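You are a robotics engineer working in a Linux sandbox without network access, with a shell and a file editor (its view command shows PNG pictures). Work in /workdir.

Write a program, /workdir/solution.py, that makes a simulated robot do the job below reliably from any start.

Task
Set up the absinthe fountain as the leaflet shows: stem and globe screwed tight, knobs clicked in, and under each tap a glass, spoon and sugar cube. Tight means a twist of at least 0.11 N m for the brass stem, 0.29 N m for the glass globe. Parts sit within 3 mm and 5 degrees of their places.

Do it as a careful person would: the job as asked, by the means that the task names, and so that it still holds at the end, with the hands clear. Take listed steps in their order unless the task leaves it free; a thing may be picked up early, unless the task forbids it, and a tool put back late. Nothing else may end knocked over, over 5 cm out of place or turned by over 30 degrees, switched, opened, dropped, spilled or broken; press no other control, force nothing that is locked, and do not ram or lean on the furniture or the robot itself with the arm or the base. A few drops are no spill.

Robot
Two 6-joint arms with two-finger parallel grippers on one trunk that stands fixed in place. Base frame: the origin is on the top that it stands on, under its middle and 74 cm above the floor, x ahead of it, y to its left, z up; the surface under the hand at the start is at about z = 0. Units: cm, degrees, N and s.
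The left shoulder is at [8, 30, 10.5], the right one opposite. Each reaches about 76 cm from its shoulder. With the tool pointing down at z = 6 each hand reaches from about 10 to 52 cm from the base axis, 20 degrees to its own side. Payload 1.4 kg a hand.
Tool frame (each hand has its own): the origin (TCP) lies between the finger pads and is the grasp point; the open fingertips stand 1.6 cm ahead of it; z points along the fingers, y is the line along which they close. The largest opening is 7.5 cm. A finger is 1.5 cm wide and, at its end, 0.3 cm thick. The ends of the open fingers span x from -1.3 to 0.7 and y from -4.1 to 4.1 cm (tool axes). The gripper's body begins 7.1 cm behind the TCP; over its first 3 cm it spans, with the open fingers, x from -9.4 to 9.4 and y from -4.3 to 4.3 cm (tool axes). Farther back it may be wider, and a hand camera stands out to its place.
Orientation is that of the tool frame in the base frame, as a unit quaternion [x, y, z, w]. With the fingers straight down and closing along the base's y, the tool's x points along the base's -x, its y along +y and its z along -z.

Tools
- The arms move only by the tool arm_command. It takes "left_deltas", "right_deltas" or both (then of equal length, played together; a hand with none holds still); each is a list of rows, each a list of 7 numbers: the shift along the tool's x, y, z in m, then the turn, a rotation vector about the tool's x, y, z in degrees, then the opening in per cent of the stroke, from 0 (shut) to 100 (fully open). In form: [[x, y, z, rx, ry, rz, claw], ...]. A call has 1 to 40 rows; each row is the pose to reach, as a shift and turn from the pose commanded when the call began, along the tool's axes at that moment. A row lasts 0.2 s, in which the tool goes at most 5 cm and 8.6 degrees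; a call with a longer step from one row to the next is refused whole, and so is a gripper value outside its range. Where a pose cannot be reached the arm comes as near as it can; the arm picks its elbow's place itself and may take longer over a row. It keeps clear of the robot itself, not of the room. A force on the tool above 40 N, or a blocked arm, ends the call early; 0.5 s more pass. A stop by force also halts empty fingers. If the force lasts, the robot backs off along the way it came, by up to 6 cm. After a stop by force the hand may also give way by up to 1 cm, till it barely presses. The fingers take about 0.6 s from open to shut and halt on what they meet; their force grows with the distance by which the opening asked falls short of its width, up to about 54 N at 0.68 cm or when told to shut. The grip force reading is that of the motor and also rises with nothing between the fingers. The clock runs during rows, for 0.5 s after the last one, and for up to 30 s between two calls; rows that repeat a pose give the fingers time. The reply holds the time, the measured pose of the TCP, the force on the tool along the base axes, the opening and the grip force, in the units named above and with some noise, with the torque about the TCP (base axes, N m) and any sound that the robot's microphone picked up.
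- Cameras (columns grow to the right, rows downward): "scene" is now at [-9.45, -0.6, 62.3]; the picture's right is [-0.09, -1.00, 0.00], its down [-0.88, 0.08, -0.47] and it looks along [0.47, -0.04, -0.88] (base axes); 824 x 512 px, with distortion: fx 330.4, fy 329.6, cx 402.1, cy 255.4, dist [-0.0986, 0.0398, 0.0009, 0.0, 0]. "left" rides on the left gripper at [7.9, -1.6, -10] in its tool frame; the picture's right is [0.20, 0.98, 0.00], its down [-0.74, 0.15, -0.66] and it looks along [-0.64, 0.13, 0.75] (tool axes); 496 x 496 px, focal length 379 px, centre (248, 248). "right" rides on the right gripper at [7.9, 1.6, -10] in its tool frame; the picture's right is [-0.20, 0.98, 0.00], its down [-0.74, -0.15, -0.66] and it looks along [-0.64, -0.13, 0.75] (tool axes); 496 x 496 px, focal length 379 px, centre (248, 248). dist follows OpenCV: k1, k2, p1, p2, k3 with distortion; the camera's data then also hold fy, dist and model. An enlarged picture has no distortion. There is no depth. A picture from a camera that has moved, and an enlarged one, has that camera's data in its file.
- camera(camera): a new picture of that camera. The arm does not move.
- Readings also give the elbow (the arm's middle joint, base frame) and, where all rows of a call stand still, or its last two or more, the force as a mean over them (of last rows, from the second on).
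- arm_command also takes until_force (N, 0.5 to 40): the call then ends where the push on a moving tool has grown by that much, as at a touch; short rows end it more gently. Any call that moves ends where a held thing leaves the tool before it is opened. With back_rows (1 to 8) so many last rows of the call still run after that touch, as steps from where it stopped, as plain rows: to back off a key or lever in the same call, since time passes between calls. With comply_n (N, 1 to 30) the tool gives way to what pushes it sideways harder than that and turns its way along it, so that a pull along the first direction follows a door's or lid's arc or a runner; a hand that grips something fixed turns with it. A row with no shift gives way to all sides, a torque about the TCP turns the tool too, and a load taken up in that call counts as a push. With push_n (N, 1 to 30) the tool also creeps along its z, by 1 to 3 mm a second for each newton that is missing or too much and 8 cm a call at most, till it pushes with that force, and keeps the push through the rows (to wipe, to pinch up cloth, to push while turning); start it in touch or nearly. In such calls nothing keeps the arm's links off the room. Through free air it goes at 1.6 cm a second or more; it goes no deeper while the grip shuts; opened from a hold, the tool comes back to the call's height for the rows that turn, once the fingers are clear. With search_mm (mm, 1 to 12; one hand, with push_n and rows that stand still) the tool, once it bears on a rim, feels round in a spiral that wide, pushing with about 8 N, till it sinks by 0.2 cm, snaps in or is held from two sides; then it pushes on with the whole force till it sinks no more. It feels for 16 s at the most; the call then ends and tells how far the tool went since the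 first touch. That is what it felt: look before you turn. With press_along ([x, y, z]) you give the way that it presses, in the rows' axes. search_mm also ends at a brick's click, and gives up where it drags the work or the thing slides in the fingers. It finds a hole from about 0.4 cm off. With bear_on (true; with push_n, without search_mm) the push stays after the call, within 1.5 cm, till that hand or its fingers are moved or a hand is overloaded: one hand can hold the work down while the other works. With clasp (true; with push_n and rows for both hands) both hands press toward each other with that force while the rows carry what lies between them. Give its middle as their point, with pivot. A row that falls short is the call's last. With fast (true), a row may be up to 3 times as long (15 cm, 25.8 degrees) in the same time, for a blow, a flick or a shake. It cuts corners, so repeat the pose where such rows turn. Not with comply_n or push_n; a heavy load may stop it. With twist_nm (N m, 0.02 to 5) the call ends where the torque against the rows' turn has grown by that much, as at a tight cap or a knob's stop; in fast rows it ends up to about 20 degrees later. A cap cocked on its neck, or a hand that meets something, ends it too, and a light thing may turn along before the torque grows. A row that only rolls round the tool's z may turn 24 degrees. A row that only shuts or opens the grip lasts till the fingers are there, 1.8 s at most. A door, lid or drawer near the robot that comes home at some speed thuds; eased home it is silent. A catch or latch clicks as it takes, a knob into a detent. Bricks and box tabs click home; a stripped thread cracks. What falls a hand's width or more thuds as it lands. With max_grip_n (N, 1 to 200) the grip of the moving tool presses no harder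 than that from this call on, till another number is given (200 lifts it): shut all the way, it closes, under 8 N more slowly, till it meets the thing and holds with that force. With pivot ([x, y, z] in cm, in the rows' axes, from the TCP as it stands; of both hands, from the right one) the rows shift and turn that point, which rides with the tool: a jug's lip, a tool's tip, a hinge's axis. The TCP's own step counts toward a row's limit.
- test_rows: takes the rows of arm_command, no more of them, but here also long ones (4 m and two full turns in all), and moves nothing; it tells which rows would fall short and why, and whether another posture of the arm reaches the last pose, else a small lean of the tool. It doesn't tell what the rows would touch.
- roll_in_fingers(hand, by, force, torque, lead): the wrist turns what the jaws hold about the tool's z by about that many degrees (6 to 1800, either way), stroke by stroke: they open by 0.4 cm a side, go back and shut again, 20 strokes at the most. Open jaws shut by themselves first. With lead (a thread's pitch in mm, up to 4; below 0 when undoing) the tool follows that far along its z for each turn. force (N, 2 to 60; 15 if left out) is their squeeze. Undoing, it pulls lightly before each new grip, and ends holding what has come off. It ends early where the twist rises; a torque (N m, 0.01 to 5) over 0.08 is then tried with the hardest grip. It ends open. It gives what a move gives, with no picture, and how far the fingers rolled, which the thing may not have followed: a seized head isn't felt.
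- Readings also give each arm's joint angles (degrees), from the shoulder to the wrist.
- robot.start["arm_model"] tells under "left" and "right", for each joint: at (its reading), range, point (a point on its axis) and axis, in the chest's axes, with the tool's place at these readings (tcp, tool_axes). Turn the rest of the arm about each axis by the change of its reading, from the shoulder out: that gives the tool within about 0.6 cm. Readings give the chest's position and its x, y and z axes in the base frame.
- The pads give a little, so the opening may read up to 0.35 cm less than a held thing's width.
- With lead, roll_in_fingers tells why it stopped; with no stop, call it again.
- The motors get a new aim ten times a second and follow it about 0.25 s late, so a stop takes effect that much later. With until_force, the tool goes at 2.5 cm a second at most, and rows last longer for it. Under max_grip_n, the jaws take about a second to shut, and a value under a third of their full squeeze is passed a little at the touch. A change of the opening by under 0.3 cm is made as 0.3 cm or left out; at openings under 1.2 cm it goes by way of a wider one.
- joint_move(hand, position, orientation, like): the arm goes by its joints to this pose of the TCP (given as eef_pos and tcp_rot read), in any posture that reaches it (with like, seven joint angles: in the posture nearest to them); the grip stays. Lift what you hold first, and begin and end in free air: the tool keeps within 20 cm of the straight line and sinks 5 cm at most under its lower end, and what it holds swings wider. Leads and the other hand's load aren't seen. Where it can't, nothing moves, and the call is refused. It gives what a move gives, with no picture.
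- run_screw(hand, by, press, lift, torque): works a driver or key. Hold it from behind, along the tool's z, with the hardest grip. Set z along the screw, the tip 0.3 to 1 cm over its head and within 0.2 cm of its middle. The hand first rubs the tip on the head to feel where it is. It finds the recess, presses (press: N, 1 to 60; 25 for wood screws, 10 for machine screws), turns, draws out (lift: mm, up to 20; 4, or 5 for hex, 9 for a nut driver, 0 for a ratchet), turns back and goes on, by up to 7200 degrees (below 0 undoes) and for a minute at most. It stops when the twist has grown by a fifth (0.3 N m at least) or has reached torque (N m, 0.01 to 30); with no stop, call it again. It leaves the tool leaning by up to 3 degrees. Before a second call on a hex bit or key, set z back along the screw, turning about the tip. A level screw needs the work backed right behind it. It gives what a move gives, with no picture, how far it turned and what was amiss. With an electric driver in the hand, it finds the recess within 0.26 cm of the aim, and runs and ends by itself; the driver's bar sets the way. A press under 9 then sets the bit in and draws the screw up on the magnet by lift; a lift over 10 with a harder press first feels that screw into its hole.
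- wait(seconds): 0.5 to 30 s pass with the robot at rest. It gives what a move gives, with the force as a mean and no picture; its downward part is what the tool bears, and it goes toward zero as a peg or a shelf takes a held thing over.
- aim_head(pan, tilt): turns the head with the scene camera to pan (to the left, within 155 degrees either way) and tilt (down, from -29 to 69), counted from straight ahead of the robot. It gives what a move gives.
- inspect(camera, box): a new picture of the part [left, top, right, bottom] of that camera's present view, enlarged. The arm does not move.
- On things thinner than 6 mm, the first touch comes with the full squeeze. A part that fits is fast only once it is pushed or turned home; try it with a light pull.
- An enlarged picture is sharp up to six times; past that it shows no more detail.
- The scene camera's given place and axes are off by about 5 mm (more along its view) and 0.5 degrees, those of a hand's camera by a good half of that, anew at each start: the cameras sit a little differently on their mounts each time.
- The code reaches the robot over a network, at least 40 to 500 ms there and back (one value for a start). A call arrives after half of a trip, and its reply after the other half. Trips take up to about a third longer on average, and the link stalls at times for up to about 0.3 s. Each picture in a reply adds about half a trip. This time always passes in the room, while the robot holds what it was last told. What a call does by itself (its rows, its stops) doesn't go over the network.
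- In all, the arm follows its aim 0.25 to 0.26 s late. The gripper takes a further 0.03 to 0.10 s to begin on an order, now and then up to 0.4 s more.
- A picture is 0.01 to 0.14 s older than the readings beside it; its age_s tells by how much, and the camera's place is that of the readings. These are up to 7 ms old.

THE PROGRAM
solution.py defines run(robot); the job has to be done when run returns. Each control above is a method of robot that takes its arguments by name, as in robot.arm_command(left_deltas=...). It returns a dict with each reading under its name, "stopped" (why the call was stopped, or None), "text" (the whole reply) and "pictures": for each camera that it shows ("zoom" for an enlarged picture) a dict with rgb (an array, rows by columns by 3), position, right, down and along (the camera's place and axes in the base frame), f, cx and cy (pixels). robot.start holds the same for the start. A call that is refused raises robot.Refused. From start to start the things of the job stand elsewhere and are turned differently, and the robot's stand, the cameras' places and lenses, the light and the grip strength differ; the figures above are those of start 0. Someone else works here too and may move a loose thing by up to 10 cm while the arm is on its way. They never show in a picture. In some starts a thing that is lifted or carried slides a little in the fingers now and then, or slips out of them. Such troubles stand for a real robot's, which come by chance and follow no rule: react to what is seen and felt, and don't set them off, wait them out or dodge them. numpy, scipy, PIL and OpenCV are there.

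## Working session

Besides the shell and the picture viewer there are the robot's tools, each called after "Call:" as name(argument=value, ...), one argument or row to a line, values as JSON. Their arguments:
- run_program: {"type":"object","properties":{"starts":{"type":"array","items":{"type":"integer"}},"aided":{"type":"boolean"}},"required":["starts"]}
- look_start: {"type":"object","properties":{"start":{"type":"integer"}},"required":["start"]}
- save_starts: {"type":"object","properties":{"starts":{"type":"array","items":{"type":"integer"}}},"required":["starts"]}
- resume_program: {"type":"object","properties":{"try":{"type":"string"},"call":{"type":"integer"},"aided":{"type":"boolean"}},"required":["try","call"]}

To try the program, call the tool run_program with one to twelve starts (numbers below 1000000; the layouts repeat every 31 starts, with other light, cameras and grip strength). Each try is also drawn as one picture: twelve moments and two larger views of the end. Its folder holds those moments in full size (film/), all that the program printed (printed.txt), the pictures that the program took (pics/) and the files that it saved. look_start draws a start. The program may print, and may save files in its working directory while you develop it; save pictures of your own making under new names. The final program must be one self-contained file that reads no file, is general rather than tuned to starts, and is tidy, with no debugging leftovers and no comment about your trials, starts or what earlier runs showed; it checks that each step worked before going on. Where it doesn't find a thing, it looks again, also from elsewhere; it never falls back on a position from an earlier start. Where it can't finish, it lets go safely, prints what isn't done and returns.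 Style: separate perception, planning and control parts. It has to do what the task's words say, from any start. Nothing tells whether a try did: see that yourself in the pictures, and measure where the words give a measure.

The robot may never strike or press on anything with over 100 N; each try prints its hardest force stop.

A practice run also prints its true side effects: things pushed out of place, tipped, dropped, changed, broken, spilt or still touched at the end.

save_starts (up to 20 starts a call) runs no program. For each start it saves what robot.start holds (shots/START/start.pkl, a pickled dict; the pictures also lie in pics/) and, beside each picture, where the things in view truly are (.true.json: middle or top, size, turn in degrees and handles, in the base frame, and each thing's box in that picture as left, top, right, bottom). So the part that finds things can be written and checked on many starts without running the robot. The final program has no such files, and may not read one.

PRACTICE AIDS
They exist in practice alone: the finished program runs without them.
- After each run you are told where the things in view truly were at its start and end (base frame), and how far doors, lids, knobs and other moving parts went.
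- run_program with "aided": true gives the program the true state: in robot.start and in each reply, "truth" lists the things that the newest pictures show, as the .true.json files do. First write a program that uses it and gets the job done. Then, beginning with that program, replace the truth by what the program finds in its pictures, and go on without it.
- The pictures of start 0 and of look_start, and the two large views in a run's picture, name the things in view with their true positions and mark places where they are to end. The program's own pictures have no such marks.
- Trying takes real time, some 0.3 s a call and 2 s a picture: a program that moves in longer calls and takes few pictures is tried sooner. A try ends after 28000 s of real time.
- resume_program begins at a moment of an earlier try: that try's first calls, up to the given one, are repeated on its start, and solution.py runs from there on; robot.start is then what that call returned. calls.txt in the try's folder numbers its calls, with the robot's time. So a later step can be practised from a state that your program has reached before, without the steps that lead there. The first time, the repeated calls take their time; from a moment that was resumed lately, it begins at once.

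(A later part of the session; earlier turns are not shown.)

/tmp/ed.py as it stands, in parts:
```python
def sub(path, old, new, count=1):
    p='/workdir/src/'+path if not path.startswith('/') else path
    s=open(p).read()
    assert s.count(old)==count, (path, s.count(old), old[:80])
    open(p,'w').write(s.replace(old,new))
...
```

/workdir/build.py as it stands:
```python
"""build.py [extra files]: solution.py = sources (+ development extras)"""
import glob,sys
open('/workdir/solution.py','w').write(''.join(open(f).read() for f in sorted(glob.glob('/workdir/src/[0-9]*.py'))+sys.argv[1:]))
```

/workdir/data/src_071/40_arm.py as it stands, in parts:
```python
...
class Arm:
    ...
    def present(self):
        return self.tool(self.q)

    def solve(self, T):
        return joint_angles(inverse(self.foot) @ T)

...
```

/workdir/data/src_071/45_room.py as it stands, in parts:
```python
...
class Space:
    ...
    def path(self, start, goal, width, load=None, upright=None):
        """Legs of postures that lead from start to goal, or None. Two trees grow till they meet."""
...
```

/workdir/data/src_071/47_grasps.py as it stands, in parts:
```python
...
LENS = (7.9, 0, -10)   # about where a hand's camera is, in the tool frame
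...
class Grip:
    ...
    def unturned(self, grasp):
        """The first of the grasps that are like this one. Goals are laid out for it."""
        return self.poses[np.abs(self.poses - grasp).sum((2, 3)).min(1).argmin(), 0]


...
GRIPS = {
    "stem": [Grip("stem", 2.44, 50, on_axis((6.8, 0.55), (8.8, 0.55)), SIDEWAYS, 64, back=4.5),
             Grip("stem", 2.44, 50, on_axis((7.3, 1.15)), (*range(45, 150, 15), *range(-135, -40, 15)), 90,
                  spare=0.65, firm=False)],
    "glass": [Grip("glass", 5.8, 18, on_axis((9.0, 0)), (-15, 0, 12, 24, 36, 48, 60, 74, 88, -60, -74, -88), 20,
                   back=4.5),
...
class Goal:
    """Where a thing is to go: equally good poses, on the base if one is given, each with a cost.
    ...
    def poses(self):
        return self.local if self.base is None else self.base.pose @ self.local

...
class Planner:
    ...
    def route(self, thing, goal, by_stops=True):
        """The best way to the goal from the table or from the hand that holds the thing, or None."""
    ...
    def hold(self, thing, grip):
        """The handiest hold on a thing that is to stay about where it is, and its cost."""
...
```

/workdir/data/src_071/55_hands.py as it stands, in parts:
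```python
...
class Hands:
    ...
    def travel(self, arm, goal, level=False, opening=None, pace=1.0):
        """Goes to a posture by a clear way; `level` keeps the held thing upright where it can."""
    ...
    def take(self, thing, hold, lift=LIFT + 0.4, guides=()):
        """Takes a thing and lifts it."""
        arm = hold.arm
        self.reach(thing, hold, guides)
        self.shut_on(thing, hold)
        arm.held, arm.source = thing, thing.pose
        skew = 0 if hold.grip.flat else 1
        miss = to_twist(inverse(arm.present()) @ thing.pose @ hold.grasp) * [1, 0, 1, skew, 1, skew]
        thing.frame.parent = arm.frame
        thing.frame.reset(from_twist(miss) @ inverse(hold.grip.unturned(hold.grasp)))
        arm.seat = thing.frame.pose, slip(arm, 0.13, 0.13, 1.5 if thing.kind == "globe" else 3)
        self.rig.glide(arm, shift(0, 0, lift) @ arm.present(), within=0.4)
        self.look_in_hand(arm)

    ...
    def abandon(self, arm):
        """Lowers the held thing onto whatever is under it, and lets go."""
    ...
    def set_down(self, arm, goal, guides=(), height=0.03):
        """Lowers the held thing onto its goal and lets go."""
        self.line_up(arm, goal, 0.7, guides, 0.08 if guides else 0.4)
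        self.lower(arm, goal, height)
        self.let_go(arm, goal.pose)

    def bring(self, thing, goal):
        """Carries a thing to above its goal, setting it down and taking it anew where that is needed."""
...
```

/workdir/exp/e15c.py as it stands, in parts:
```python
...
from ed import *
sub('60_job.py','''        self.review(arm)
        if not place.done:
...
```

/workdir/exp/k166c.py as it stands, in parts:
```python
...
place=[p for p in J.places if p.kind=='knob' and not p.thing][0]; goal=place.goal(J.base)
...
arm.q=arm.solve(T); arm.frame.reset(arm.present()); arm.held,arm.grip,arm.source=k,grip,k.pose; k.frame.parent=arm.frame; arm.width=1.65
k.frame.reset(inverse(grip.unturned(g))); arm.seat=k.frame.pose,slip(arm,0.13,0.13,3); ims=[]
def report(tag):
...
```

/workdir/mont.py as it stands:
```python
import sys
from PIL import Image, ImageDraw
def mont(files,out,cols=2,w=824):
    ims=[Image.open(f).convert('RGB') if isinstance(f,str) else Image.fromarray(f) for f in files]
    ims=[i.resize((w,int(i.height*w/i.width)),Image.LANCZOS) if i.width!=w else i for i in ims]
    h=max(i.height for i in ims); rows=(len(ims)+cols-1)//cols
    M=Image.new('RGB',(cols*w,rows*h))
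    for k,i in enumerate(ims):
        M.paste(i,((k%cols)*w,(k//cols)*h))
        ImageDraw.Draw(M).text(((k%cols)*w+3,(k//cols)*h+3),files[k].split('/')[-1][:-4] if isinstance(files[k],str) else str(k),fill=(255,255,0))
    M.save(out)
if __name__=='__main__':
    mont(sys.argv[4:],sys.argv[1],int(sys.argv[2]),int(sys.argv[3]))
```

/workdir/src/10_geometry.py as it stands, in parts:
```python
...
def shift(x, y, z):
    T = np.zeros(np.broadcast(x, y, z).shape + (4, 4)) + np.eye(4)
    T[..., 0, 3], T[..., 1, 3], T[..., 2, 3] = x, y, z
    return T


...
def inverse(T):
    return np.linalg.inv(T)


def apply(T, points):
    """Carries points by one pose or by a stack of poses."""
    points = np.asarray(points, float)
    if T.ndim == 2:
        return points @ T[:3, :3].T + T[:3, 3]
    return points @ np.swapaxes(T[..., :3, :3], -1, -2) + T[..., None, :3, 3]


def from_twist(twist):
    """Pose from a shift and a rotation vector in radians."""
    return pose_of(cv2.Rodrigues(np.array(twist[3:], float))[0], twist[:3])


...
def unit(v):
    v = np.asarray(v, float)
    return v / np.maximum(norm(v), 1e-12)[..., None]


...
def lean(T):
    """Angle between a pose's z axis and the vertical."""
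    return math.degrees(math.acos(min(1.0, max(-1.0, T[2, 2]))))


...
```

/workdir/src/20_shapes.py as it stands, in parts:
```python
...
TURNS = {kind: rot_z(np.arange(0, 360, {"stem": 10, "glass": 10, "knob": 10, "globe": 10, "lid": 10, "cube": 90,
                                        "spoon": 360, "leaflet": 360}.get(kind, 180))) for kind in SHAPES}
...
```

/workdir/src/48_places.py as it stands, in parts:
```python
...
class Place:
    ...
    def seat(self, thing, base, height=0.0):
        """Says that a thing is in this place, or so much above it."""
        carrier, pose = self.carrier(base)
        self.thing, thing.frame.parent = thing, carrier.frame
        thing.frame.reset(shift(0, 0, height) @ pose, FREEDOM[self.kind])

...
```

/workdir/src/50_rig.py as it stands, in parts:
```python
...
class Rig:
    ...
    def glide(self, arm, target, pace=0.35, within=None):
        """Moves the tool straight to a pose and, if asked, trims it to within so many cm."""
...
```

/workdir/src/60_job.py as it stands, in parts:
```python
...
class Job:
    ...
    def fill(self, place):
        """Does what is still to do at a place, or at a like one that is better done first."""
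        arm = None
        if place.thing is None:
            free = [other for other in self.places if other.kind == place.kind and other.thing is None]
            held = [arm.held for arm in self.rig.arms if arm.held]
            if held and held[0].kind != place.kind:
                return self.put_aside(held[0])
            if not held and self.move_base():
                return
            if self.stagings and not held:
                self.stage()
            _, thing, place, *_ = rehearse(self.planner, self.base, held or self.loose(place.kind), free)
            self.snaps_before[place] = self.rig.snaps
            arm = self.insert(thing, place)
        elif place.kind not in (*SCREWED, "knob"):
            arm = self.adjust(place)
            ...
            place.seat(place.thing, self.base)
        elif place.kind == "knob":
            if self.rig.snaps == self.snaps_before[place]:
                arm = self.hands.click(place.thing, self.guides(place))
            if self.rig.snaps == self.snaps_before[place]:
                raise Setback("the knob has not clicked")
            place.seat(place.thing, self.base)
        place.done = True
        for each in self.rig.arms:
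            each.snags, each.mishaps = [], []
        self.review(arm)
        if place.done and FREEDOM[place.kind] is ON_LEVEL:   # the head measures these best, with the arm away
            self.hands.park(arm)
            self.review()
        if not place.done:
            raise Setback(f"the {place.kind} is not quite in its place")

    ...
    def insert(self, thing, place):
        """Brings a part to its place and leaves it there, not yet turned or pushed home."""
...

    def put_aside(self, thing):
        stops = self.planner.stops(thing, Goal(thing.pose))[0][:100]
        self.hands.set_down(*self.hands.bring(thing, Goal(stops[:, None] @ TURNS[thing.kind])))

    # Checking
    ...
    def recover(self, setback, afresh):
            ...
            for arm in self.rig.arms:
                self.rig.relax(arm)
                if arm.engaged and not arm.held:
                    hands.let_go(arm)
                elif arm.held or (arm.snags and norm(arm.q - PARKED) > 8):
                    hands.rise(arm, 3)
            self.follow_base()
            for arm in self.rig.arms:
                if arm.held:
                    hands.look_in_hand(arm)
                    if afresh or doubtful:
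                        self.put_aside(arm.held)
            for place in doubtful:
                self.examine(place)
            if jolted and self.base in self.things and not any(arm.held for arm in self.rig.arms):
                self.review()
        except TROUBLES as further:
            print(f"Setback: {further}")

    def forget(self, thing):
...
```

```bash
cd /workdir && cat src/50_rig.py && cat src/45_room.py | sed -n 60,160p
```

```text
# ------------------------------------------------------------------------------------------------
# Control: moves and pictures
# ------------------------------------------------------------------------------------------------

class Setback(Exception):
    """A move or a look did not go as planned."""


class Lost(Setback):
    """A thing is not where it was thought to be."""

    def __init__(self, thing):
        super().__init__(f"the {thing.kind} is not where it was")
        self.thing = thing


TROUBLES = (Setback, ValueError, IndexError)   # the last two come from a fit or a plan with nothing to go on
HEAD_TILT = 55


def pan_to(point):
    return float(np.clip(heading(point - [-3, 0, 0]), -75, 75))


class Rig:
    """The robot's controls, with the arms' models and the head camera's calibration."""

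    def __init__(self, robot):
        self.robot = robot
        self.arms = [Arm("left", 1), Arm("right", -1)]
        self.head_error, self.home_pan, self.snaps = np.eye(4), None, 0
        self._note(robot.start)
        self.head_picture = robot.start["pictures"]["scene"]
        self.head_pose = camera_pose(self.head_picture)
        for arm in self.arms:
            arm.picture = robot.start["pictures"][arm.name]
            arm.mount = inverse(arm.reading) @ camera_pose(arm.picture)
            arm.lens.reset(arm.mount, (0.3, 0.25))

    def _note(self, reply):
        self.pan, self.tilt = reply["head pan, tilt"]
        for arm in self.arms:
            arm.read(reply)

    def call(self, control, **arguments):
        try:
            reply = getattr(self.robot, control)(**arguments)
        except self.robot.Refused as refusal:
            raise Setback(f"{control} was refused: {refusal}") from None
        if "left_eef_pos" in reply:
            self._note(reply)
        self.snaps += "snap" in reply["text"].partition("heard")[2]
        return reply

    def other(self, arm):
        return self.arms[arm is self.arms[0]]

    # Moves

    def rows(self, arm, postures, openings=None, touching=False, **options):
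        """Plays postures as rows; openings are in cm.

        In free air they count from where the arm stands, which makes up for its sag. After a call
        in touch with something they count from the last aim, which lies beyond what is touched.
        """
        openings = np.broadcast_to(arm.opening if openings is None else openings, len(postures))
        start, *aims = arm.as_read(arm.bearing(np.array([self.aim(arm), *postures])))
        rows = []
        for T, opening in zip(inverse(start) @ aims, openings):
            twist = to_twist(T)
            rows.append([*(twist[:3] / 100), *np.degrees(twist[3:]), min(100, 100 * opening / OPENING)])
        reply = self.call("arm_command", **{arm.name + "_deltas": np.array(rows).tolist()}, **options)
        arm.opening = float(openings[-1])
        stopped = reply["stopped"] or ""
        arm.aim = postures[-1] if touching and not stopped else None
        if "left the tool" in stopped and arm.held:
            raise Lost(arm.held)
        if "blocked" in stopped or "force" in stopped or "leant on" in reply["text"]:
            arm.snags.append(arm.q)
            raise Setback(f"the {arm.name} arm met something")
        if "out of reach" in reply["text"] and gap(arm.present(), arm.tool(postures[-1]))[0] > 2:
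            arm.snags.append(arm.q)
            raise Setback(f"the {arm.name} arm fell short")
        if stopped and not ("twist_nm" in options and "torque" in stopped):
            raise Setback(f"the {arm.name} arm was {stopped}")
        return reply

    def aim(self, arm):
        return arm.q if arm.aim is None else arm.aim

    def ease(self, arm, posture, step=1.5, **options):
        """Brings the aim to a posture in small steps, in touch with something."""
        start = self.aim(arm)
        count = min(int(np.abs(posture - start).max() / step) + 1, 38)
        return self.rows(arm, list(np.linspace(start, posture, count + 1)[1:]) + [posture], touching=True, **options)

    def relax(self, arm):
        """Takes the aim back to where the arm stands, so that it no longer presses."""
        if arm.aim is not None:
            self.ease(arm, arm.q)
            arm.aim = None

    def follow(self, arm, legs, pace=1.0, rest=1, opening=None):
        """Moves along legs of postures, easing in and out of each."""
        self.relax(arm)
        timed = []
        for leg in legs:
            T = arm.as_read(leg)
            turns = Rotation.from_matrix(np.swapaxes(T[:-1, :3, :3], 1, 2) @ T[1:, :3, :3]).magnitude()
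            efforts = np.maximum(norm(np.diff(T[:, :3, 3], axis=0)) / 3.6, np.degrees(turns) / 7) / pace
            effort = np.concatenate([[0], np.cumsum(efforts + 1e-6)])
            pieces = math.ceil(effort[-1] / 32)
            count = math.ceil(effort[-1] / pieces) + 2
            speeds = np.minimum(np.minimum(np.arange(1, count + 1), np.arange(count, 0, -1)), 3)
            for piece in range(pieces):
                marks = (piece + np.cumsum(speeds) / speeds.sum()) * effort[-1] / pieces
                timed.append(list(np.column_stack([np.interp(marks, effort, joint) for joint in leg.T])))
        timed[-1] += timed[-1][-1:] * rest
        while timed:
            postures = timed.pop(0)
            while timed and len(postures) + len(timed[0]) <= 40:
                postures += timed.pop(0)
            self.rows(arm, postures, opening)

    def line(self, arm, target, step=0.5, turn=2.0):
        """Postures along the straight way from the tool's present pose to a target."""
        start = arm.present()
        postures = arm.solve(np.array([start] + straight(start, target, step, turn)))
        if arm.room(postures).min() < -1 or gap(start, target)[0] > 7:
            raise Setback("a straight move is out of reach")
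        return postures

    def glide(self, arm, target, pace=0.35, within=None):
        """Moves the tool straight to a pose and, if asked, trims it to within so many cm."""
        self.follow(arm, [self.line(arm, target)], pace)
        for _ in range(4) if within else ():
            distance, angle = gap(arm.present(), target)
            if distance < within and angle < 6 * within:
                break
            if distance > 2.5:
                raise Setback(f"the {arm.name} hand did not get there")
            self.rows(arm, [arm.solve(target)] * 2)

    def grip(self, arm, opening, force=None):
        """Opens or shuts the fingers where the hand stands."""
        limit = {} if force is None else {"max_grip_n": force}
        return self.rows(arm, [self.aim(arm)] * 2, opening, arm.aim is not None, **limit)

    # Pictures

    def aim_head(self, pan):
        if abs(pan - self.pan) + abs(HEAD_TILT - self.tilt) > 1:
            self.call("aim_head", pan=float(pan), tilt=HEAD_TILT)
            self.head_picture = self.call("camera", camera="scene")["pictures"]["scene"]
            self.head_pose = camera_pose(self.head_picture)

    def face(self, point):
        """Turns the head so that it sees a point, if possible as it stood when it was calibrated."""
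        pan = pan_to(point)
        if abs(pan - self.home_pan) < 40:
            self.aim_head(self.home_pan)
        elif abs(pan - self.pan) > 25:
            self.aim_head(pan)

    def head_frame(self):
        """The head camera's pose. Its calibration holds best at the pan where it was made."""
        if self.home_pan is None:
            return Frame(self.head_pose @ self.head_error, (0.5, 0.5, 1.0, 0.5, 0.5, 0.5))
        return Frame(self.head_pose @ self.head_error, [0.03 + 0.007 * abs(self.pan - self.home_pan)] * 2)

    def _enlarged(self, camera, picture, pose, points, margin):
        """A picture of the part of a camera's view that holds the points, or None if they are outside."""
        size = np.array(picture["rgb"].shape[1::-1])
        low, high = 0 * size, size
        if points is not None:
            local = apply(inverse(pose), points)
            flat = local[:, :2] / np.maximum(local[:, 2:], 1)
            k1, k2 = picture.get("dist", (0, 0))[:2]
            square = (flat * flat).sum(1, keepdims=True).clip(0, 2.5)
            pixels = flat * (1 + k1 * square + k2 * square ** 2) * picture["f"] + [picture["cx"], picture["cy"]]
            pad = margin * picture["f"] / max(norm(local).mean(), 1)
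            low, high = np.maximum(pixels.min(0) - pad, 0), np.minimum(pixels.max(0) + pad, size)
            if (high - low).min() < 4:
                return None
            half = max(((high - low) / size).max(), 1 / 6) * size / 2
            centre = np.clip((low + high) / 2, half, size - half)
            low, high = centre - half, centre + half
        return self.call("inspect", camera=camera, box=[int(round(v)) for v in (*low, *high)])["pictures"]["zoom"]

    def head_view(self, frame, points=None, margin=1.5):
        """A view from the head, enlarged round the points, or None."""
        picture = self._enlarged("scene", self.head_picture, frame.world, points, margin)
        if picture is None:
            return None
        blockers = [thing for arm in self.arms for thing in arm.body()]
        return View(picture, Frame(inverse(self.head_pose) @ camera_pose(picture), None, frame), blockers)

    def hand_view(self, arm, points=None, margin=1.5):
        """A view from a hand, enlarged round the points if there are any, or None."""
        if points is None:
            picture = self.call("camera", camera=arm.name)["pictures"][arm.name]
        else:
            picture = self._enlarged(arm.name, arm.picture, arm.lens.world, points, margin)
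        if picture is None:
            return None
        frame = Frame(inverse(arm.reading @ arm.mount) @ camera_pose(picture), None, arm.lens)
        return View(picture, frame, [arm.palm, arm.fingers()] + self.other(arm).body())

    def park_both(self):
        """Folds both arms back from the start, out of the head camera's way."""
        for posture in (RAISED, PARKED):
            for arm in self.arms:
                self.follow(arm, [np.linspace(arm.q, posture, 20)])
    """The free space of one arm among things that stand still."""

    def __init__(self, arm, things):
        self.arm, self.things = arm, list(things) + [POLE]
        self.least_room = min(arm.room(arm.q) - 0.5, 0)

    def clearance(self, q, width, load=None):
        """For each posture, the least distance of the arm, at one or more openings, and of a load from anything."""
        q = np.atleast_2d(q)
        result = np.full(len(q), -9.0)
        good = self.arm.room(q) > self.least_room
        if not good.any():
            return result
        frames = self.arm.links(q[good])
        balls = [finger_balls(each) for each in np.unique(np.round(width, 1))] + [hand_balls(self.arm.side)]
        balls = np.vstack(balls + ([] if load is None else [np.column_stack([load, np.zeros(len(load))])]))
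        hand, radii = apply(frames[-1], balls[:, :3]), balls[:, 3]
        links = [apply(frames[link], centres) for link, centres, _ in LINK_BALLS]
        limbs = np.concatenate([links[0][:, 2:]] + links[1:], 1)
        limb_radii = np.concatenate([r for _, _, r in LINK_BALLS])[2:]
        from_shoulder = apply(inverse(frames[1]), hand)
        from_shoulder[..., 2] -= from_shoulder[..., 2].clip(0, UPPER_ARM[2])
        result[good] = np.min([distances(self.things + [self.arm.pedestal, self.arm.guard], hand, radii),
                               distances(self.things, limbs, limb_radii) - 0.5,
                               (norm(from_shoulder) - radii).min(1) - LINKS[0][3] - 0.3], 0)
        for snag in self.arm.snags:
            result = np.minimum(result, norm((q - snag) * EFFORT) / 2 - 0.3)
        return result

    def shades(self, q, point, eye):
        """In which postures the arm hides a point from an eye."""
        frames, hand = self.arm.links(q), hand_balls(self.arm.side)
        centres = [apply(frames[-1], hand[:, :3])] + [apply(frames[link], c) for link, c, _ in LINK_BALLS]
        radii = np.concatenate([hand[:, 3]] + [r for _, _, r in LINK_BALLS])
        return (norm(np.cross(np.concatenate(centres, 1) - point, unit(eye - point))) < radii + 0.5).any(1)

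    def blinds(self, tools):
        """At which poses of the tool something stands between the hand's camera and its fingertips."""
        sight = np.linspace(self.arm.mount[:3, 3], 0, 12)[1:-2]
        return distances(self.things, apply(tools, sight), np.zeros(len(sight))) < 0.6

    def levelled(self, q, upright):
        """Postures near q in which a way given in the tool frame points straight up."""
        if upright is None:
            return q
        T = self.arm.tool(q)
        way = T[:, :3, :3] @ upright
        turn = unit(np.cross(way, UP)) * np.arccos(way[:, 2:].clip(-1, 1))
        T[:, :3, :3] = Rotation.from_rotvec(turn).as_matrix() @ T[:, :3, :3]
        return self.arm.solve(T)

    def leg(self, a, b, upright):
        """Postures from a to b, close enough together for a check."""
        share = np.linspace(0, 1, int(np.abs(b - a) @ EFFORT) + 3)[:, None]
        q = a + share * (b - a)
        level = self.levelled(q, upright)
        return level + (1 - share) * (a - level[0]) + share * (b - level[-1])

    def path(self, start, goal, width, load=None, upright=None):
        """Legs of postures that lead from start to goal, or None. Two trees grow till they meet."""
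        random, ends = np.random.default_rng(0), np.array([start, goal])
        end_gaps, end_points = self.clearance(ends, width, load).clip(-1), self.arm.tool(ends)[:, :3, 3]

        def stretch(a, b):
            """The free beginning of the leg from a to b, and whether that is all of it."""
            q = self.leg(a, b, upright)
            away = norm(self.arm.tool(q)[:, None, :3, 3] - end_points)
            needed = np.minimum((end_gaps - 0.15 + 0.25 * away).min(1), TRAVEL_GAP)
            free = (self.clearance(q[1:], width, load) >= needed[1:]) & (np.abs(np.diff(q, axis=0)).max(1) < 20)
            return (q, True) if free.all() else (q[:free.argmin() + 1], False)

        def nearest(tree, q):
            return tree[norm((np.array([branch[-1] for branch in tree]) - q) * EFFORT).argmin()]

        if stretch(start, goal)[1]:
            return [self.leg(start, goal, upright)]
        trees, routes = ([[start]], [[goal]]), []
        for turn in range(900):
            if len(routes) >= (4 if turn < 150 else 1):
                break
            tree, other = trees[turn % 2], trees[1 - turn % 2]
            targets = start + (random.random((12, 1)) * 1.6 - 0.3).clip(0, 1) * (goal - start)
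            targets += random.normal(size=(12, 6)) * random.random((12, 1)) * [35, 25, 25, 35, 30, 30]
            targets[:, 1] -= 25 * random.random(12)
            targets = self.levelled(targets.clip(LOWER + 4, UPPER - 4), upright)
            target = targets[(self.clearance(targets, width, load) > TRAVEL_GAP + 1).argmax()]
            branch = nearest(tree, target)
            q, whole = stretch(branch[-1], target)
            if not whole and (len(q) < 5 or not stretch(branch[-1], target := q[len(q) * 2 // 3])[1]):
                continue
            tree.append(branch + [target])
            for facing in (other[0], nearest(other, target)):
                if stretch(target, facing[-1])[1]:
                    routes.append((tree[-1] + facing[::-1])[::-1 if turn % 2 else 1])
                    break
        for route in routes:
            for i in range(len(route)):
                j = next((j for j in range(len(route) - 1, i + 1, -1) if stretch(route[i], route[j])[1]), i + 1)
                del route[i + 1:j]
        best = min(routes, key=lambda r: (norm(np.diff(r, axis=0) * EFFORT) + 6).sum(), default=None)
        return best and [self.leg(a, b, upright) for a, b in zip(best, best[1:])]
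```

```bash
cd /workdir && grep -n "take knob" runs/0[3-7]*/log.txt | grep -E "tilt (77|58|122|103|99|81|75|105|100|128)" ; for f in $(grep -l -E "take knob.*tilt (77|58|122|103)" runs/0[4-7]*/log.txt); do echo == $f; grep -A16 -E "take knob.*tilt (77|58|122|103)" $f | cut -c1-170 | grep -v agree | head -40; done
```

```text
runs/049_start11/log.txt:206:[103] take knob[ 24.  -91.1   0.9] right tilt 58 at [-1.   0.4  3.4]
runs/054_start21/log.txt:575:[464] take knob[ 32.1 -36.6   0.9] right tilt 103 at [-1.2  0.2  2.4]
runs/066_start135/log.txt:305:[110] take knob[ 24.1 -91.1   0.9] right tilt 58 at [-1.   0.4  3.4]
runs/069_start138/log.txt:1343:[642] take knob[ 15.6 -35.4   0.6] right tilt 77 at [-1.4  0.2  3. ]
runs/070_start126/log.txt:1025:[528] take knob[17.4 14.   0.9] right tilt 122 at [-1.2 -0.5  1.9]
runs/071_start142/log.txt:93:[62] take knob[ 15.3 -28.6   0.9] right tilt 77 at [-1.4  0.3  3. ]
== runs/049_start11/log.txt
[103] take knob[ 24.  -91.1   0.9] right tilt 58 at [-1.   0.4  3.4]
[103] reach knob[ 24.  -91.1   0.9] right tilt 58 at [-1.   0.4  3.4] 
[106]    fit 0.3s knob 0.75/0.60 mv 0.04,1.1; tool [ 0.13  0.1   0.08 -0.08  0.17  0.07]
[113]    width 1.68
[118]    fit 0.1s knob 0.00/0.73 mv 0.62,2.4; tool [ 0. -0.  0.  0. -0. -0.]
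[118]     revise knob 0.46 seen 1.08  est-true [-0.67 -1.02 -0.22] w 1.68
[118] carry right goal[ 23.6 -68.1   0.9]
[119] set_down right goal[ 46.  -46.8   0.9]
[119] line_up right goal[ 46.  -46.8   0.9] 0.70  0.40
[121]    fit 0.2s knob 0.58/0.70 mv 0.61,2.7; tool [ 0.37  0.22 -0.05 -0.18  0.13  0.04]
[121]     revise knob 0.67 seen 1.10  est-true [ 0.03 -0.32 -0.5 ] w 1.68
[128]    fit 0.1s knob 0.00/0.62 mv 0.10,1.4; tool [ 0.  0.  0. -0.  0. -0.]
== runs/054_start21/log.txt
[464] take knob[ 32.1 -36.6   0.9] right tilt 103 at [-1.2  0.2  2.4]
[464] reach knob[ 32.1 -36.6   0.9] right tilt 103 at [-1.2  0.2  2.4] 
[467]    fit 0.4s knob 0.78/0.83 mv 0.09,0.2; tool [-0.15  0.11 -0.12 -0.03  0.04 -0.01]
[473]    width 1.69
[476]    fit 0.2s knob 0.00/0.54 mv 0.17,3.4; tool [ 0.  0.  0. -0.  0. -0.]
[476]     revise knob 0.45 seen 0.92   w 1.69
[476] carry right goal[ 12.4 -12.1   0.9]
[478] set_down right goal[ 12.4 -12.1   0.9]
[478] line_up right goal[ 12.4 -12.1   0.9] 0.70  0.40
[480]    fit 0.2s knob 0.00/0.00 mv 0.00,0.0; tool [-0. -0. -0. -0.  0. -0.]
[480]     revise knob 0.48 seen 0.71 MOVED 0.30,8.7  w 1.69
== runs/066_start135/log.txt
[110] take knob[ 24.1 -91.1   0.9] right tilt 58 at [-1.   0.4  3.4]
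[110] reach knob[ 24.1 -91.1   0.9] right tilt 58 at [-1.   0.4  3.4] 
[113]    fit 0.3s knob 0.73/0.62 mv 0.19,0.7; tool [ 0.02 -0.04  0.05  0.    0.14  0.11]
[116]    width 1.66
[119]    fit 0.1s knob 0.59 mv 0.32,1.5;
[119]     revise knob 0.62 seen 0.54   w 1.66
[119]    fit 0.1s knob 0.00/0.59 mv 0.06,1.3; tool [ 0. -0.  0.  0. -0. -0.]
[119]     revise knob 0.61 seen 0.56   w 1.66
[119] carry right goal[ 20.4 -73.9   0.9]
== runs/069_start138/log.txt
[642] take knob[ 15.6 -35.4   0.6] right tilt 77 at [-1.4  0.2  3. ]
[642] reach knob[ 15.6 -35.4   0.6] right tilt 77 at [-1.4  0.2  3. ] 
[647]    fit 0.2s knob 0.00/0.85 mv 1.15,2.0; tool [-0.06 -0.11  0.08  0.13 -0.09  0.  ]
[651]    width 1.94
[654]    fit 0.1s knob 0.76 mv 0.61,7.7;
[654]     revise knob 0.77 seen 0.95   w 1.94
[654]    fit 0.1s knob 0.00/0.86 mv 0.15,1.9; tool [ 0.  0.  0.  0.  0. -0.]
[654]     revise knob 0.86 seen 0.96   w 1.94
[654] carry right goal[ 25.1 -15.4   0.9]
[656] set_down right goal[ 25.1 -15.4   0.9] 
== runs/070_start126/log.txt
[528] take knob[17.4 14.   0.9] right tilt 122 at [-1.2 -0.5  1.9]
[528] reach knob[17.4 14.   0.9] right tilt 122 at [-1.2 -0.5  1.9] 
[531]    fit 0.2s knob 0.00/0.75 mv 0.02,0.2; tool [ 0.05 -0.02  0.09  0.21 -0.29 -0.16]
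[538]    width 2.29
[541]    fit 0.2s knob 0.73 mv 0.25,2.1;
[541]    fit 0.1s knob 0.00/0.73 mv 0.24,2.1; tool [ 0.  0.  0. -0. -0. -0.]
[541]     revise knob 0.74 seen 0.98   w 2.29
[541] carry right goal[ 21.1 -11.4   0.9]
[542] set_down right goal[ 21.1 -11.4   0.9] 
[542] line_up right goal[ 21.1 -11.4   0.9] 0.70  0.40
[546]    fit 0.2s knob 0.74 mv 0.18,0.7;
== runs/071_start142/log.txt
[62] take knob[ 15.3 -28.6   0.9] right tilt 77 at [-1.4  0.3  3. ]
[62] reach knob[ 15.3 -28.6   0.9] right tilt 77 at [-1.4  0.3  3. ] 
[67]    fit 0.5s knob 0.82/0.83 mv 0.39,0.3; tool [-0.21  0.08 -0.02 -0.15 -0.35  0.21]
[74]    width 1.65
[75]       OFF [-0.87 -0.57 -0.75] dq [ 0.3  0.8  2.1 -0.7  1.4  0.3] knob
[78]    fit 0.1s knob 0.00 mv 0.00,0.0;
[78]     revise knob 0.59 seen 0.86 MOVED 1.33,31.3  w 1.65
[78]    fit 0.2s knob 0.61/0.59 mv 0.67,8.6; tool [ 0.02  0.02 -0.02 -0.21  0.09  0.33]
```

```bash
cd /workdir && cat > exp/k166d.py <<'EOF'
from dev import *
g=GRIPS['knob']
for i,grip in enumerate(g):
    print('grip',i,len(grip.poses))
    for row,c in zip(grip.poses,grip.costs):
        T=inverse(row[0]); ax=T[:3,2]; head=apply(T,[0,0,2.7]); sight=unit(head-np.array(LENS))
        print('  tilt %.0f axis'%(180-lean(row[0])),ax.round(2),'cost %.1f'%c,'view angle to axis %.0f'%np.degrees(np.arccos(sight@ax)), 'head',head.round(2))
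EOF
./py exp/k166d.py
```

```text
grip 0 26
  tilt 54 axis [-0.81  0.   -0.59] cost 0.3 view angle to axis 90 head [0.   0.   1.05]
  tilt 62 axis [-0.88  0.   -0.47] cost 0.0 view angle to axis 82 head [0.   0.   1.05]
  tilt 70 axis [-0.94  0.   -0.34] cost 0.3 view angle to axis 74 head [0.   0.   1.05]
  tilt 78 axis [-0.98  0.   -0.21] cost 0.5 view angle to axis 66 head [-0.    0.    1.05]
  tilt 86 axis [-1.    0.   -0.07] cost 0.8 view angle to axis 58 head [0.   0.   1.05]
  tilt 98 axis [-0.99  0.    0.14] cost 1.2 view angle to axis 46 head [0.   0.   1.05]
  tilt 112 axis [-0.93  0.    0.37] cost 1.5 view angle to axis 32 head [-0.    0.    1.05]
  tilt 126 axis [-0.81  0.    0.59] cost 1.5 view angle to axis 18 head [0.   0.   1.05]
  tilt 72 axis [ 0.95  0.   -0.31] cost 1.5 view angle to axis 144 head [0.   0.   1.05]
  tilt 84 axis [ 0.99  0.   -0.1 ] cost 1.5 view angle to axis 132 head [0.   0.   1.05]
  tilt 96 axis [0.99 0.   0.1 ] cost 1.5 view angle to axis 120 head [0.   0.   1.05]
  tilt 110 axis [0.94 0.   0.34] cost 1.5 view angle to axis 106 head [-0.    0.    1.05]
  tilt 124 axis [0.83 0.   0.56] cost 1.5 view angle to axis 92 head [0.   0.   1.05]
  tilt 54 axis [-0.81  0.   -0.59] cost 0.8 view angle to axis 91 head [0.   0.   1.28]
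  tilt 62 axis [-0.88  0.   -0.47] cost 0.5 view angle to axis 83 head [0.   0.   1.28]
  tilt 70 axis [-0.94  0.   -0.34] cost 0.8 view angle to axis 75 head [0.   0.   1.28]
  tilt 78 axis [-0.98  0.   -0.21] cost 1.0 view angle to axis 67 head [-0.    0.    1.28]
  tilt 86 axis [-1.    0.   -0.07] cost 1.3 view angle to axis 59 head [0.   0.   1.28]
  tilt 98 axis [-0.99  0.    0.14] cost 1.7 view angle to axis 47 head [0.   0.   1.28]
  tilt 112 axis [-0.93  0.    0.37] cost 2.0 view angle to axis 33 head [0.   0.   1.28]
  tilt 126 axis [-0.81  0.    0.59] cost 2.0 view angle to axis 19 head [0.   0.   1.28]
  tilt 72 axis [ 0.95  0.   -0.31] cost 2.0 view angle to axis 143 head [0.   0.   1.28]
  tilt 84 axis [ 0.99  0.   -0.1 ] cost 2.0 view angle to axis 131 head [0.   0.   1.28]
  tilt 96 axis [0.99 0.   0.1 ] cost 2.0 view angle to axis 119 head [0.   0.   1.28]
  tilt 110 axis [0.94 0.   0.34] cost 2.0 view angle to axis 105 head [-0.    0.    1.28]
  tilt 124 axis [0.83 0.   0.56] cost 2.0 view angle to axis 91 head [0.   0.   1.28]
grip 1 24
  tilt 77 axis [-0.84 -0.5  -0.22] cost 4.7 view angle to axis 73 head [-0.    0.    1.28]
  tilt 77 axis [-0.84  0.5  -0.22] cost 4.7 view angle to axis 73 head [-0.   -0.    1.28]
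  tilt 103 axis [0.84 0.5  0.22] cost 5.3 view angle to axis 107 head [0.   0.   1.28]
  tilt 103 axis [ 0.84 -0.5   0.22] cost 5.1 view angle to axis 107 head [ 0.   -0.    1.28]
  tilt 99 axis [-0.85 -0.5   0.15] cost 4.5 view angle to axis 52 head [0.   0.   1.28]
  tilt 99 axis [-0.85  0.5   0.15] cost 4.6 view angle to axis 52 head [0.   0.   1.28]
  tilt 81 axis [ 0.85  0.5  -0.15] cost 5.2 view angle to axis 128 head [0.   0.   1.28]
  tilt 81 axis [ 0.85 -0.5  -0.15] cost 5.0 view angle to axis 128 head [0.   0.   1.28]
  tilt 122 axis [-0.68 -0.5   0.53] cost 5.7 view angle to axis 34 head [-0.   -0.    1.28]
  tilt 122 axis [-0.68  0.5   0.53] cost 5.7 view angle to axis 34 head [-0.    0.    1.28]
  tilt 58 axis [ 0.68  0.5  -0.53] cost 6.0 view angle to axis 146 head [ 0.   -0.    1.28]
  tilt 58 axis [ 0.68 -0.5  -0.53] cost 5.7 view angle to axis 146 head [-0.    0.    1.28]
  tilt 77 axis [-0.84 -0.5  -0.22] cost 5.2 view angle to axis 73 head [-0.    0.    1.48]
  tilt 77 axis [-0.84  0.5  -0.22] cost 5.2 view angle to axis 73 head [-0.    0.    1.48]
  tilt 103 axis [0.84 0.5  0.22] cost 5.8 view angle to axis 107 head [0.   0.   1.48]
  tilt 103 axis [ 0.84 -0.5   0.22] cost 5.6 view angle to axis 107 head [ 0.   -0.    1.48]
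  tilt 99 axis [-0.85 -0.5   0.15] cost 5.0 view angle to axis 53 head [ 0.   -0.    1.48]
  tilt 99 axis [-0.85  0.5   0.15] cost 5.1 view angle to axis 53 head [0.   0.   1.48]
  tilt 81 axis [ 0.85  0.5  -0.15] cost 5.6 view angle to axis 127 head [ 0.   -0.    1.48]
  tilt 81 axis [ 0.85 -0.5  -0.15] cost 5.4 view angle to axis 127 head [0.   0.   1.48]
  tilt 122 axis [-0.68 -0.5   0.53] cost 6.2 view angle to axis 34 head [0.   0.   1.48]
  tilt 122 axis [-0.68  0.5   0.53] cost 6.2 view angle to axis 34 head [0.   0.   1.48]
  tilt 58 axis [ 0.68  0.5  -0.53] cost 6.5 view angle to axis 146 head [ 0.   -0.    1.48]
  tilt 58 axis [ 0.68 -0.5  -0.53] cost 6.1 view angle to axis 146 head [-0.   -0.    1.48]
grip 2 6
  tilt 90 axis [-0. -1. -0.] cost 4.5 view angle to axis 86 head [-0.   -0.9   1.28]
  tilt 90 axis [-0.  1. -0.] cost 4.5 view angle to axis 86 head [-0.    0.9   1.28]
  tilt 90 axis [-0. -1.  0.] cost 4.3 view angle to axis 86 head [-0.   -0.9   1.28]
  tilt 90 axis [-0.  1.  0.] cost 4.3 view angle to axis 86 head [-0.    0.9   1.28]
  tilt 90 axis [-0. -1.  0.] cost 5.3 view angle to axis 86 head [-0.   -0.9   1.28]
  tilt 90 axis [-0.  1.  0.] cost 5.3 view angle to axis 86 head [-0.    0.9   1.28]
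```

```bash
cd /workdir && grep -n "unturned\|\.source" src/*.py && grep -n -A4 "^def unit\|^def from_twist" src/10_geometry.py && sed -n 60,125p src/40_arm.py
```

```text
src/40_arm.py:60:        self.held = self.grip = self.source = None   # what it holds, how, and where that was taken from
src/47_grasps.py:38:    def unturned(self, grasp):
src/47_grasps.py:248:        sources = np.reshape([arm.source for arm in self.arms if arm.held is thing], (-1, 4, 4))
src/55_hands.py:209:        arm.held, arm.source = thing, thing.pose
src/55_hands.py:213:        thing.frame.reset(from_twist(miss) @ inverse(hold.grip.unturned(hold.grasp)))
58:def from_twist(twist):
59-    """Pose from a shift and a rotation vector in radians."""
60-    return pose_of(cv2.Rodrigues(np.array(twist[3:], float))[0], twist[:3])
61-
62-
--
77:def unit(v):
78-    v = np.asarray(v, float)
79-    return v / np.maximum(norm(v), 1e-12)[..., None]
80-
81-
        self.held = self.grip = self.source = None   # what it holds, how, and where that was taken from
        self.seat = None                             # the held thing's pose in the hand, and its covariance
        self.opening, self.engaged = OPENING, False
        self.snags, self.mishaps = [], []            # postures in which it met something, or anything went wrong
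        self.palm = Thing("palm", self.frame, PALM)
        self.pedestal = Thing("pedestal", Frame(self.foot), PEDESTAL)
        self.guard = Thing("guard", Frame(self.foot), GUARD)
        self.lens_mount = Thing("lens mount", self.frame, lens_mount_shape(side))
        self.link_shapes = [Shape().solid(rod(a - 0.7 * r * unit(np.subtract(b, a)),
                                              b + 0.7 * r * unit(np.subtract(b, a)), r))
                            for _, a, b, r in LINKS]

    def read(self, reply):
        self.reading = pose_of(Rotation.from_quat(reply[self.name + "_tcp_rot"]).as_matrix(),
                               reply[self.name + "_eef_pos"])
        self.width = reply[self.name + "_width"]
        self._update()

    def _update(self):
        self.q = self._posture(self.error)
        self.frame.reset(self.present())

    def _foot_as_read(self, error):
        return self.foot @ from_twist(np.concatenate([error[:3], np.radians(error[3:6])]))

    def _posture(self, error):
        """The true posture behind the present reading, if that has these errors."""
        return joint_angles(inverse(self._foot_as_read(error)) @ self.reading @ self.slack) - error[6:]

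    def as_read(self, q):
        """What the tool's pose reads as when the arm truly stands in a posture."""
        return link_frames(self._foot_as_read(self.error), q + self.error[6:])[-1] @ inverse(self.slack)

    def links(self, q):
        return link_frames(self.foot, q)

    def tool(self, q):
        return self.links(q)[-1]

    def present(self):
        return self.tool(self.q)

    def solve(self, T):
        return joint_angles(inverse(self.foot) @ T)

    def room(self, q):
        """Degrees left to a joint's limit, truly and as read, or till the wrist is over the arm's foot."""
        pitches = np.radians(np.cumsum(q[..., 1:4], -1))
        links = np.array([UPPER_ARM, FOREARM, WRIST])
        out = 2 + np.sin(pitches) @ links[:, 2] + np.cos(pitches) @ links[:, 0]
        return np.min([joint_room(q), joint_room(self.solve(self.as_read(q))) + 0.5, 2 * (out - 8.5)], 0)

    def _screws(self, q, point):
        """How each joint (rows) shifts a point of the tool, in m, and turns the tool."""
        frames = self.links(q)
        axes = np.stack([frame[..., :3, k] for frame, k in zip(frames, (2, 1, 1, 1, 0, 2))], -2)
        levers = point[..., None, :] - np.stack([frame[..., :3, 3] for frame in frames[:6]], -2)
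        return np.concatenate([np.cross(axes, levers / 100), axes], -1)

    def pressing(self, q, point, down, twist=0):
        """What to command so that the soft joints, held at q, press down on a point and twist clockwise."""
        return q - np.degrees(self._screws(q, point) @ [0, 0, down, 0, 0, twist] / STIFFNESS)

    def bearing(self, q):
        """What to command so that the soft joints stand at q under the weight of what the hand holds."""
        if not self.held:
```

```bash
cd /workdir && cp -r src data/src_073 && cat > /tmp/e1.py <<'EOF'
import sys; sys.path.insert(0,'exp')
from ed import *
sub('47_grasps.py','''    def unturned(self, grasp):
        """The first of the grasps that are like this one. Goals are laid out for it."""
        return self.poses[np.abs(self.poses - grasp).sum((2, 3)).min(1).argmin(), 0]
''','''    def seat(self, grasp, width):
        """The thing's pose in the tool frame, by the first of the like grasps, for which goals are laid out.

        Pads that meet a thing aslant square it up as they shut past its width.
        """
        pose = inverse(self.poses[np.abs(self.poses - grasp).sum((2, 3)).min(1).argmin(), 0])
        axis, share = pose[:3, 2], np.clip((self.width + 0.15 - width) / 0.35, 0, 1)
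        slant = math.asin(axis[1]) if abs(axis[1]) < 0.7 else 0
        turn = from_twist([0, 0, 0, *(share * slant * unit(np.cross([0, 1, 0], axis)))])
        return shift(0, 0, 1.3) @ turn @ shift(0, 0, -1.3) @ pose
''')
sub('55_hands.py','''        arm.held, arm.source = thing, thing.pose
''','''        arm.held, arm.source, arm.lifted = thing, thing.pose, shift(0, 0, lift) @ arm.present()
''')
sub('55_hands.py','inverse(hold.grip.unturned(hold.grasp)))','hold.grip.seat(hold.grasp, arm.width))')
sub('55_hands.py','self.rig.glide(arm, shift(0, 0, lift) @ arm.present(), within=0.4)','self.rig.glide(arm, arm.lifted, within=0.4)')
sub('40_arm.py','''        self.seat = None                             # the held''','''        self.lifted = None                           # the tool's pose when that had just been lifted
        self.seat = None                             # the held''')
sub('60_job.py','''    def put_aside(self, thing):
        stops = self.planner.stops(thing, Goal(thing.pose))[0][:100]
        self.hands.set_down(*self.hands.bring(thing, Goal(stops[:, None] @ TURNS[thing.kind])))
''','''    def put_aside(self, arm):
        """Sets the held thing down at a stop; if it is held too awkwardly, the hand goes back to where it took it."""
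        hands, thing = self.hands, arm.held
        stops = Goal(self.planner.stops(thing, Goal(thing.pose))[0][:100, None] @ TURNS[thing.kind])
        if self.planner.route(thing, stops):
            hands.set_down(*hands.bring(thing, stops))
        else:
            hands.travel(arm, arm.solve(arm.lifted), pace=0.7)
            hands.abandon(arm)
            self.forget(thing)
''')
sub('60_job.py','''            held = [arm.held for arm in self.rig.arms if arm.held]
            if held and held[0].kind != place.kind:
                return self.put_aside(held[0])
''','''            for each in self.rig.arms:
                if each.held and each.held.kind != place.kind:
                    return self.put_aside(each)
            held = [each.held for each in self.rig.arms if each.held]
''')
sub('60_job.py','''                    if afresh or doubtful:
                        self.put_aside(arm.held)''','''                    if afresh or doubtful:
                        self.put_aside(arm)''')
sub('60_job.py','''                if arm.held:
                    self.put_aside(arm.held)''','''                if arm.held:
                    self.put_aside(arm)''')
EOF
python /tmp/e1.py && python build.py exp/hj.py && cat dev.py | head -40 && sed -i 's/k.frame.reset(inverse(grip.unturned(g)))/k.frame.reset(grip.seat(g,1.65))/' exp/k166c.py && ./py exp/k166c.py
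```

```text
"""development helpers: load the sources into one namespace"""
import glob, pickle, time, os, sys
import numpy as np
np.set_printoptions(precision=2,suppress=True,linewidth=200)
for _f in sorted(glob.glob('/workdir/src/[0-9]*.py')):
    exec(compile(open(_f).read(),_f,'exec'),globals())
from PIL import Image
from mont import mont
KIND={'marble base':'base','brass stem':'stem','brass crossarm':'crossarm','green tap knob':'knob','absinthe glass':'glass','glass globe':'globe','brass lid':'lid','slotted spoon':'spoon','sugar cube':'cube'}
def draw(view,things,others=(),scale=1,color=None):
    im=cv2.resize(view.rgb,None,fx=scale,fy=scale,interpolation=cv2.INTER_CUBIC)
    for th in things:
        t=Trace(view,th,list(others)+list(things),400)
        if not len(t): continue
        for p,r in zip(view.project(t.points())[0]*scale-.5,t.rim):
            cv2.circle(im,(int(p[0]*16),int(p[1]*16)),12,color or ((0,255,255) if r else (255,0,255)),-1,cv2.LINE_AA,4)
    return im
def true_pose(t):
    k=KIND[t['name']]; c=np.array(t['centre'],float)
    if k in('stem','knob'): return None
    T=shift(c[0],c[1],c[2]-t['size'][2]/2 if t['foot_top_z'][0]>.2 else 0)@rot_z(t['yaw'])
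    return T@shift(0,2.38,0) if k=='spoon' else T
import types; _m=types.ModuleType('sol'); sys.modules['sol']=_m
for _n,_v in list(globals().items()):
    if isinstance(_v,type): setattr(_m,_v.__name__,_v)
def crash(run,name='crash'): return pickle.load(open(f'/workdir/runs/{run}/{name}.pkl','rb'))[1]
def ck(run,name): return pickle.load(open(f'/workdir/runs/{run}/ck/{name}.pkl','rb'))[1]
0 []
-1 [(22, np.float64(2.3))]
(np.float64(2.7663498415647103), 6.054289948851263) [[ 0.67 -0.15  0.72 -0.92]
 [ 0.28 -0.85 -0.44  0.56]
 [ 0.68  0.5  -0.53  3.38]
 [ 0.    0.    0.    1.  ]]
planned axis in tool [ 0.79  0.   -0.62] mid [-0.   -0.01  1.28] aside 1.7 1.2s
(np.float64(0.5583956400596863), 0.8626373626373627)
645 axis in tool [ 0.73  0.04 -0.68] mid [ 0.47 -0.16  1.54] aside 1.2 1.2s
(np.float64(0.5322080368283904), 0.8626373626373627)
648 axis in tool [ 0.73  0.04 -0.68] mid [ 0.47 -0.16  1.54] aside 1.2 1.2s
(np.float64(0.5276049142428053), 0.8626373626373627)
652 axis in tool [ 0.73  0.04 -0.68] mid [ 0.47 -0.16  1.54] aside 1.2 1.2s
(np.float64(0.820314623013817), 1.0)
655 axis in tool [ 0.6   0.09 -0.79] mid [ 1.22 -0.07  0.43] aside None 1.2s
(np.float64(0.8505381964127681), 1.0)
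659 axis in tool [ 0.59  0.08 -0.8 ] mid [ 1.28 -0.06  0.38] aside None 1.2s
```

View /workdir/t.png

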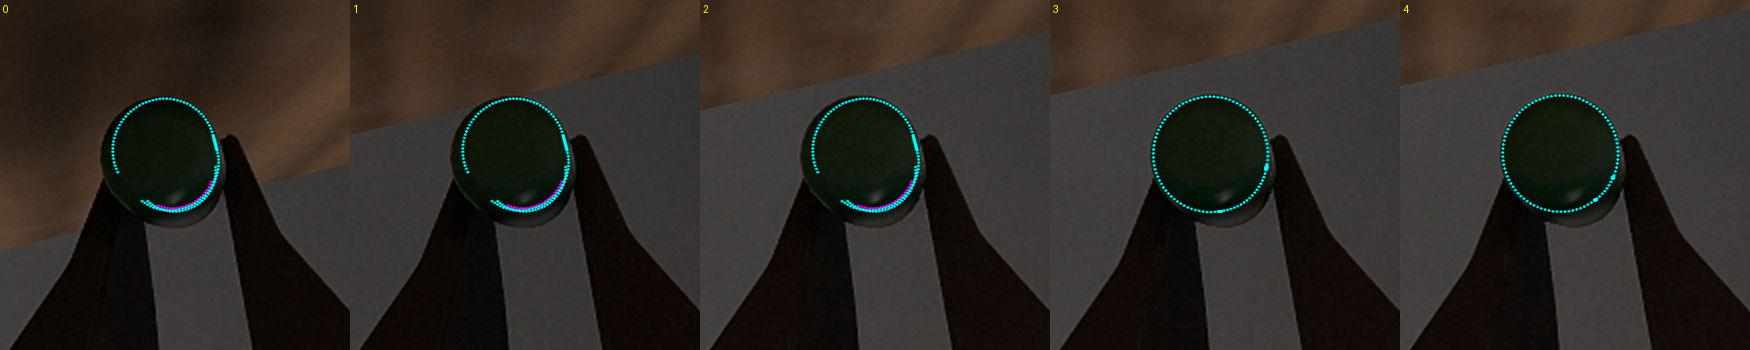

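```bash
cd /workdir && for s in 0.3 0.5; do sed "s/slip(arm,0.13,0.13,3)/slip(arm,$s,$s,3)/" exp/k166c.py > exp/k166e.py; echo "== $s"; ./py exp/k166e.py | tail -11; done
```

```text
== 0.3
planned axis in tool [ 0.79  0.   -0.62] mid [-0.   -0.01  1.28] aside 1.7 1.2s
(np.float64(0.8354107238656111), 1.0)
645 axis in tool [ 0.6   0.07 -0.8 ] mid [ 1.25 -0.06  0.34] aside None 1.1s
(np.float64(0.8415173862345805), 1.0)
648 axis in tool [ 0.61  0.08 -0.79] mid [ 1.26 -0.06  0.32] aside None 1.1s
(np.float64(0.8486427282882204), 1.0)
652 axis in tool [ 0.6   0.08 -0.8 ] mid [ 1.3  -0.05  0.3 ] aside None 1.2s
(np.float64(0.8527274861994937), 1.0)
655 axis in tool [ 0.61  0.09 -0.79] mid [ 1.31 -0.05  0.28] aside None 1.2s
(np.float64(0.8331597456682622), 1.0)
659 axis in tool [ 0.63  0.09 -0.77] mid [ 1.32 -0.05  0.28] aside None 1.1s
== 0.5
planned axis in tool [ 0.79  0.   -0.62] mid [-0.   -0.01  1.28] aside 1.7 1.1s
(np.float64(0.8352613048670574), 1.0)
645 axis in tool [ 0.6   0.07 -0.8 ] mid [ 1.22 -0.06  0.38] aside None 1.1s
(np.float64(0.8246177170998771), 1.0)
648 axis in tool [ 0.58  0.07 -0.81] mid [ 1.27 -0.05  0.35] aside None 1.2s
(np.float64(0.8487805523084958), 1.0)
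652 axis in tool [ 0.6   0.07 -0.8 ] mid [ 1.27 -0.06  0.34] aside None 1.1s
(np.float64(0.8518699762981324), 1.0)
655 axis in tool [ 0.6   0.07 -0.79] mid [ 1.3  -0.05  0.32] aside None 1.1s
(np.float64(0.8457704902892342), 1.0)
659 axis in tool [ 0.6   0.09 -0.8 ] mid [ 1.32 -0.06  0.3 ] aside None 1.0s
```

```bash
cd /workdir && python build.py exp/hj.py && awk 'length>120{print FILENAME": "FNR}' src/[0-9]*.py
```

```text
(no output)
```

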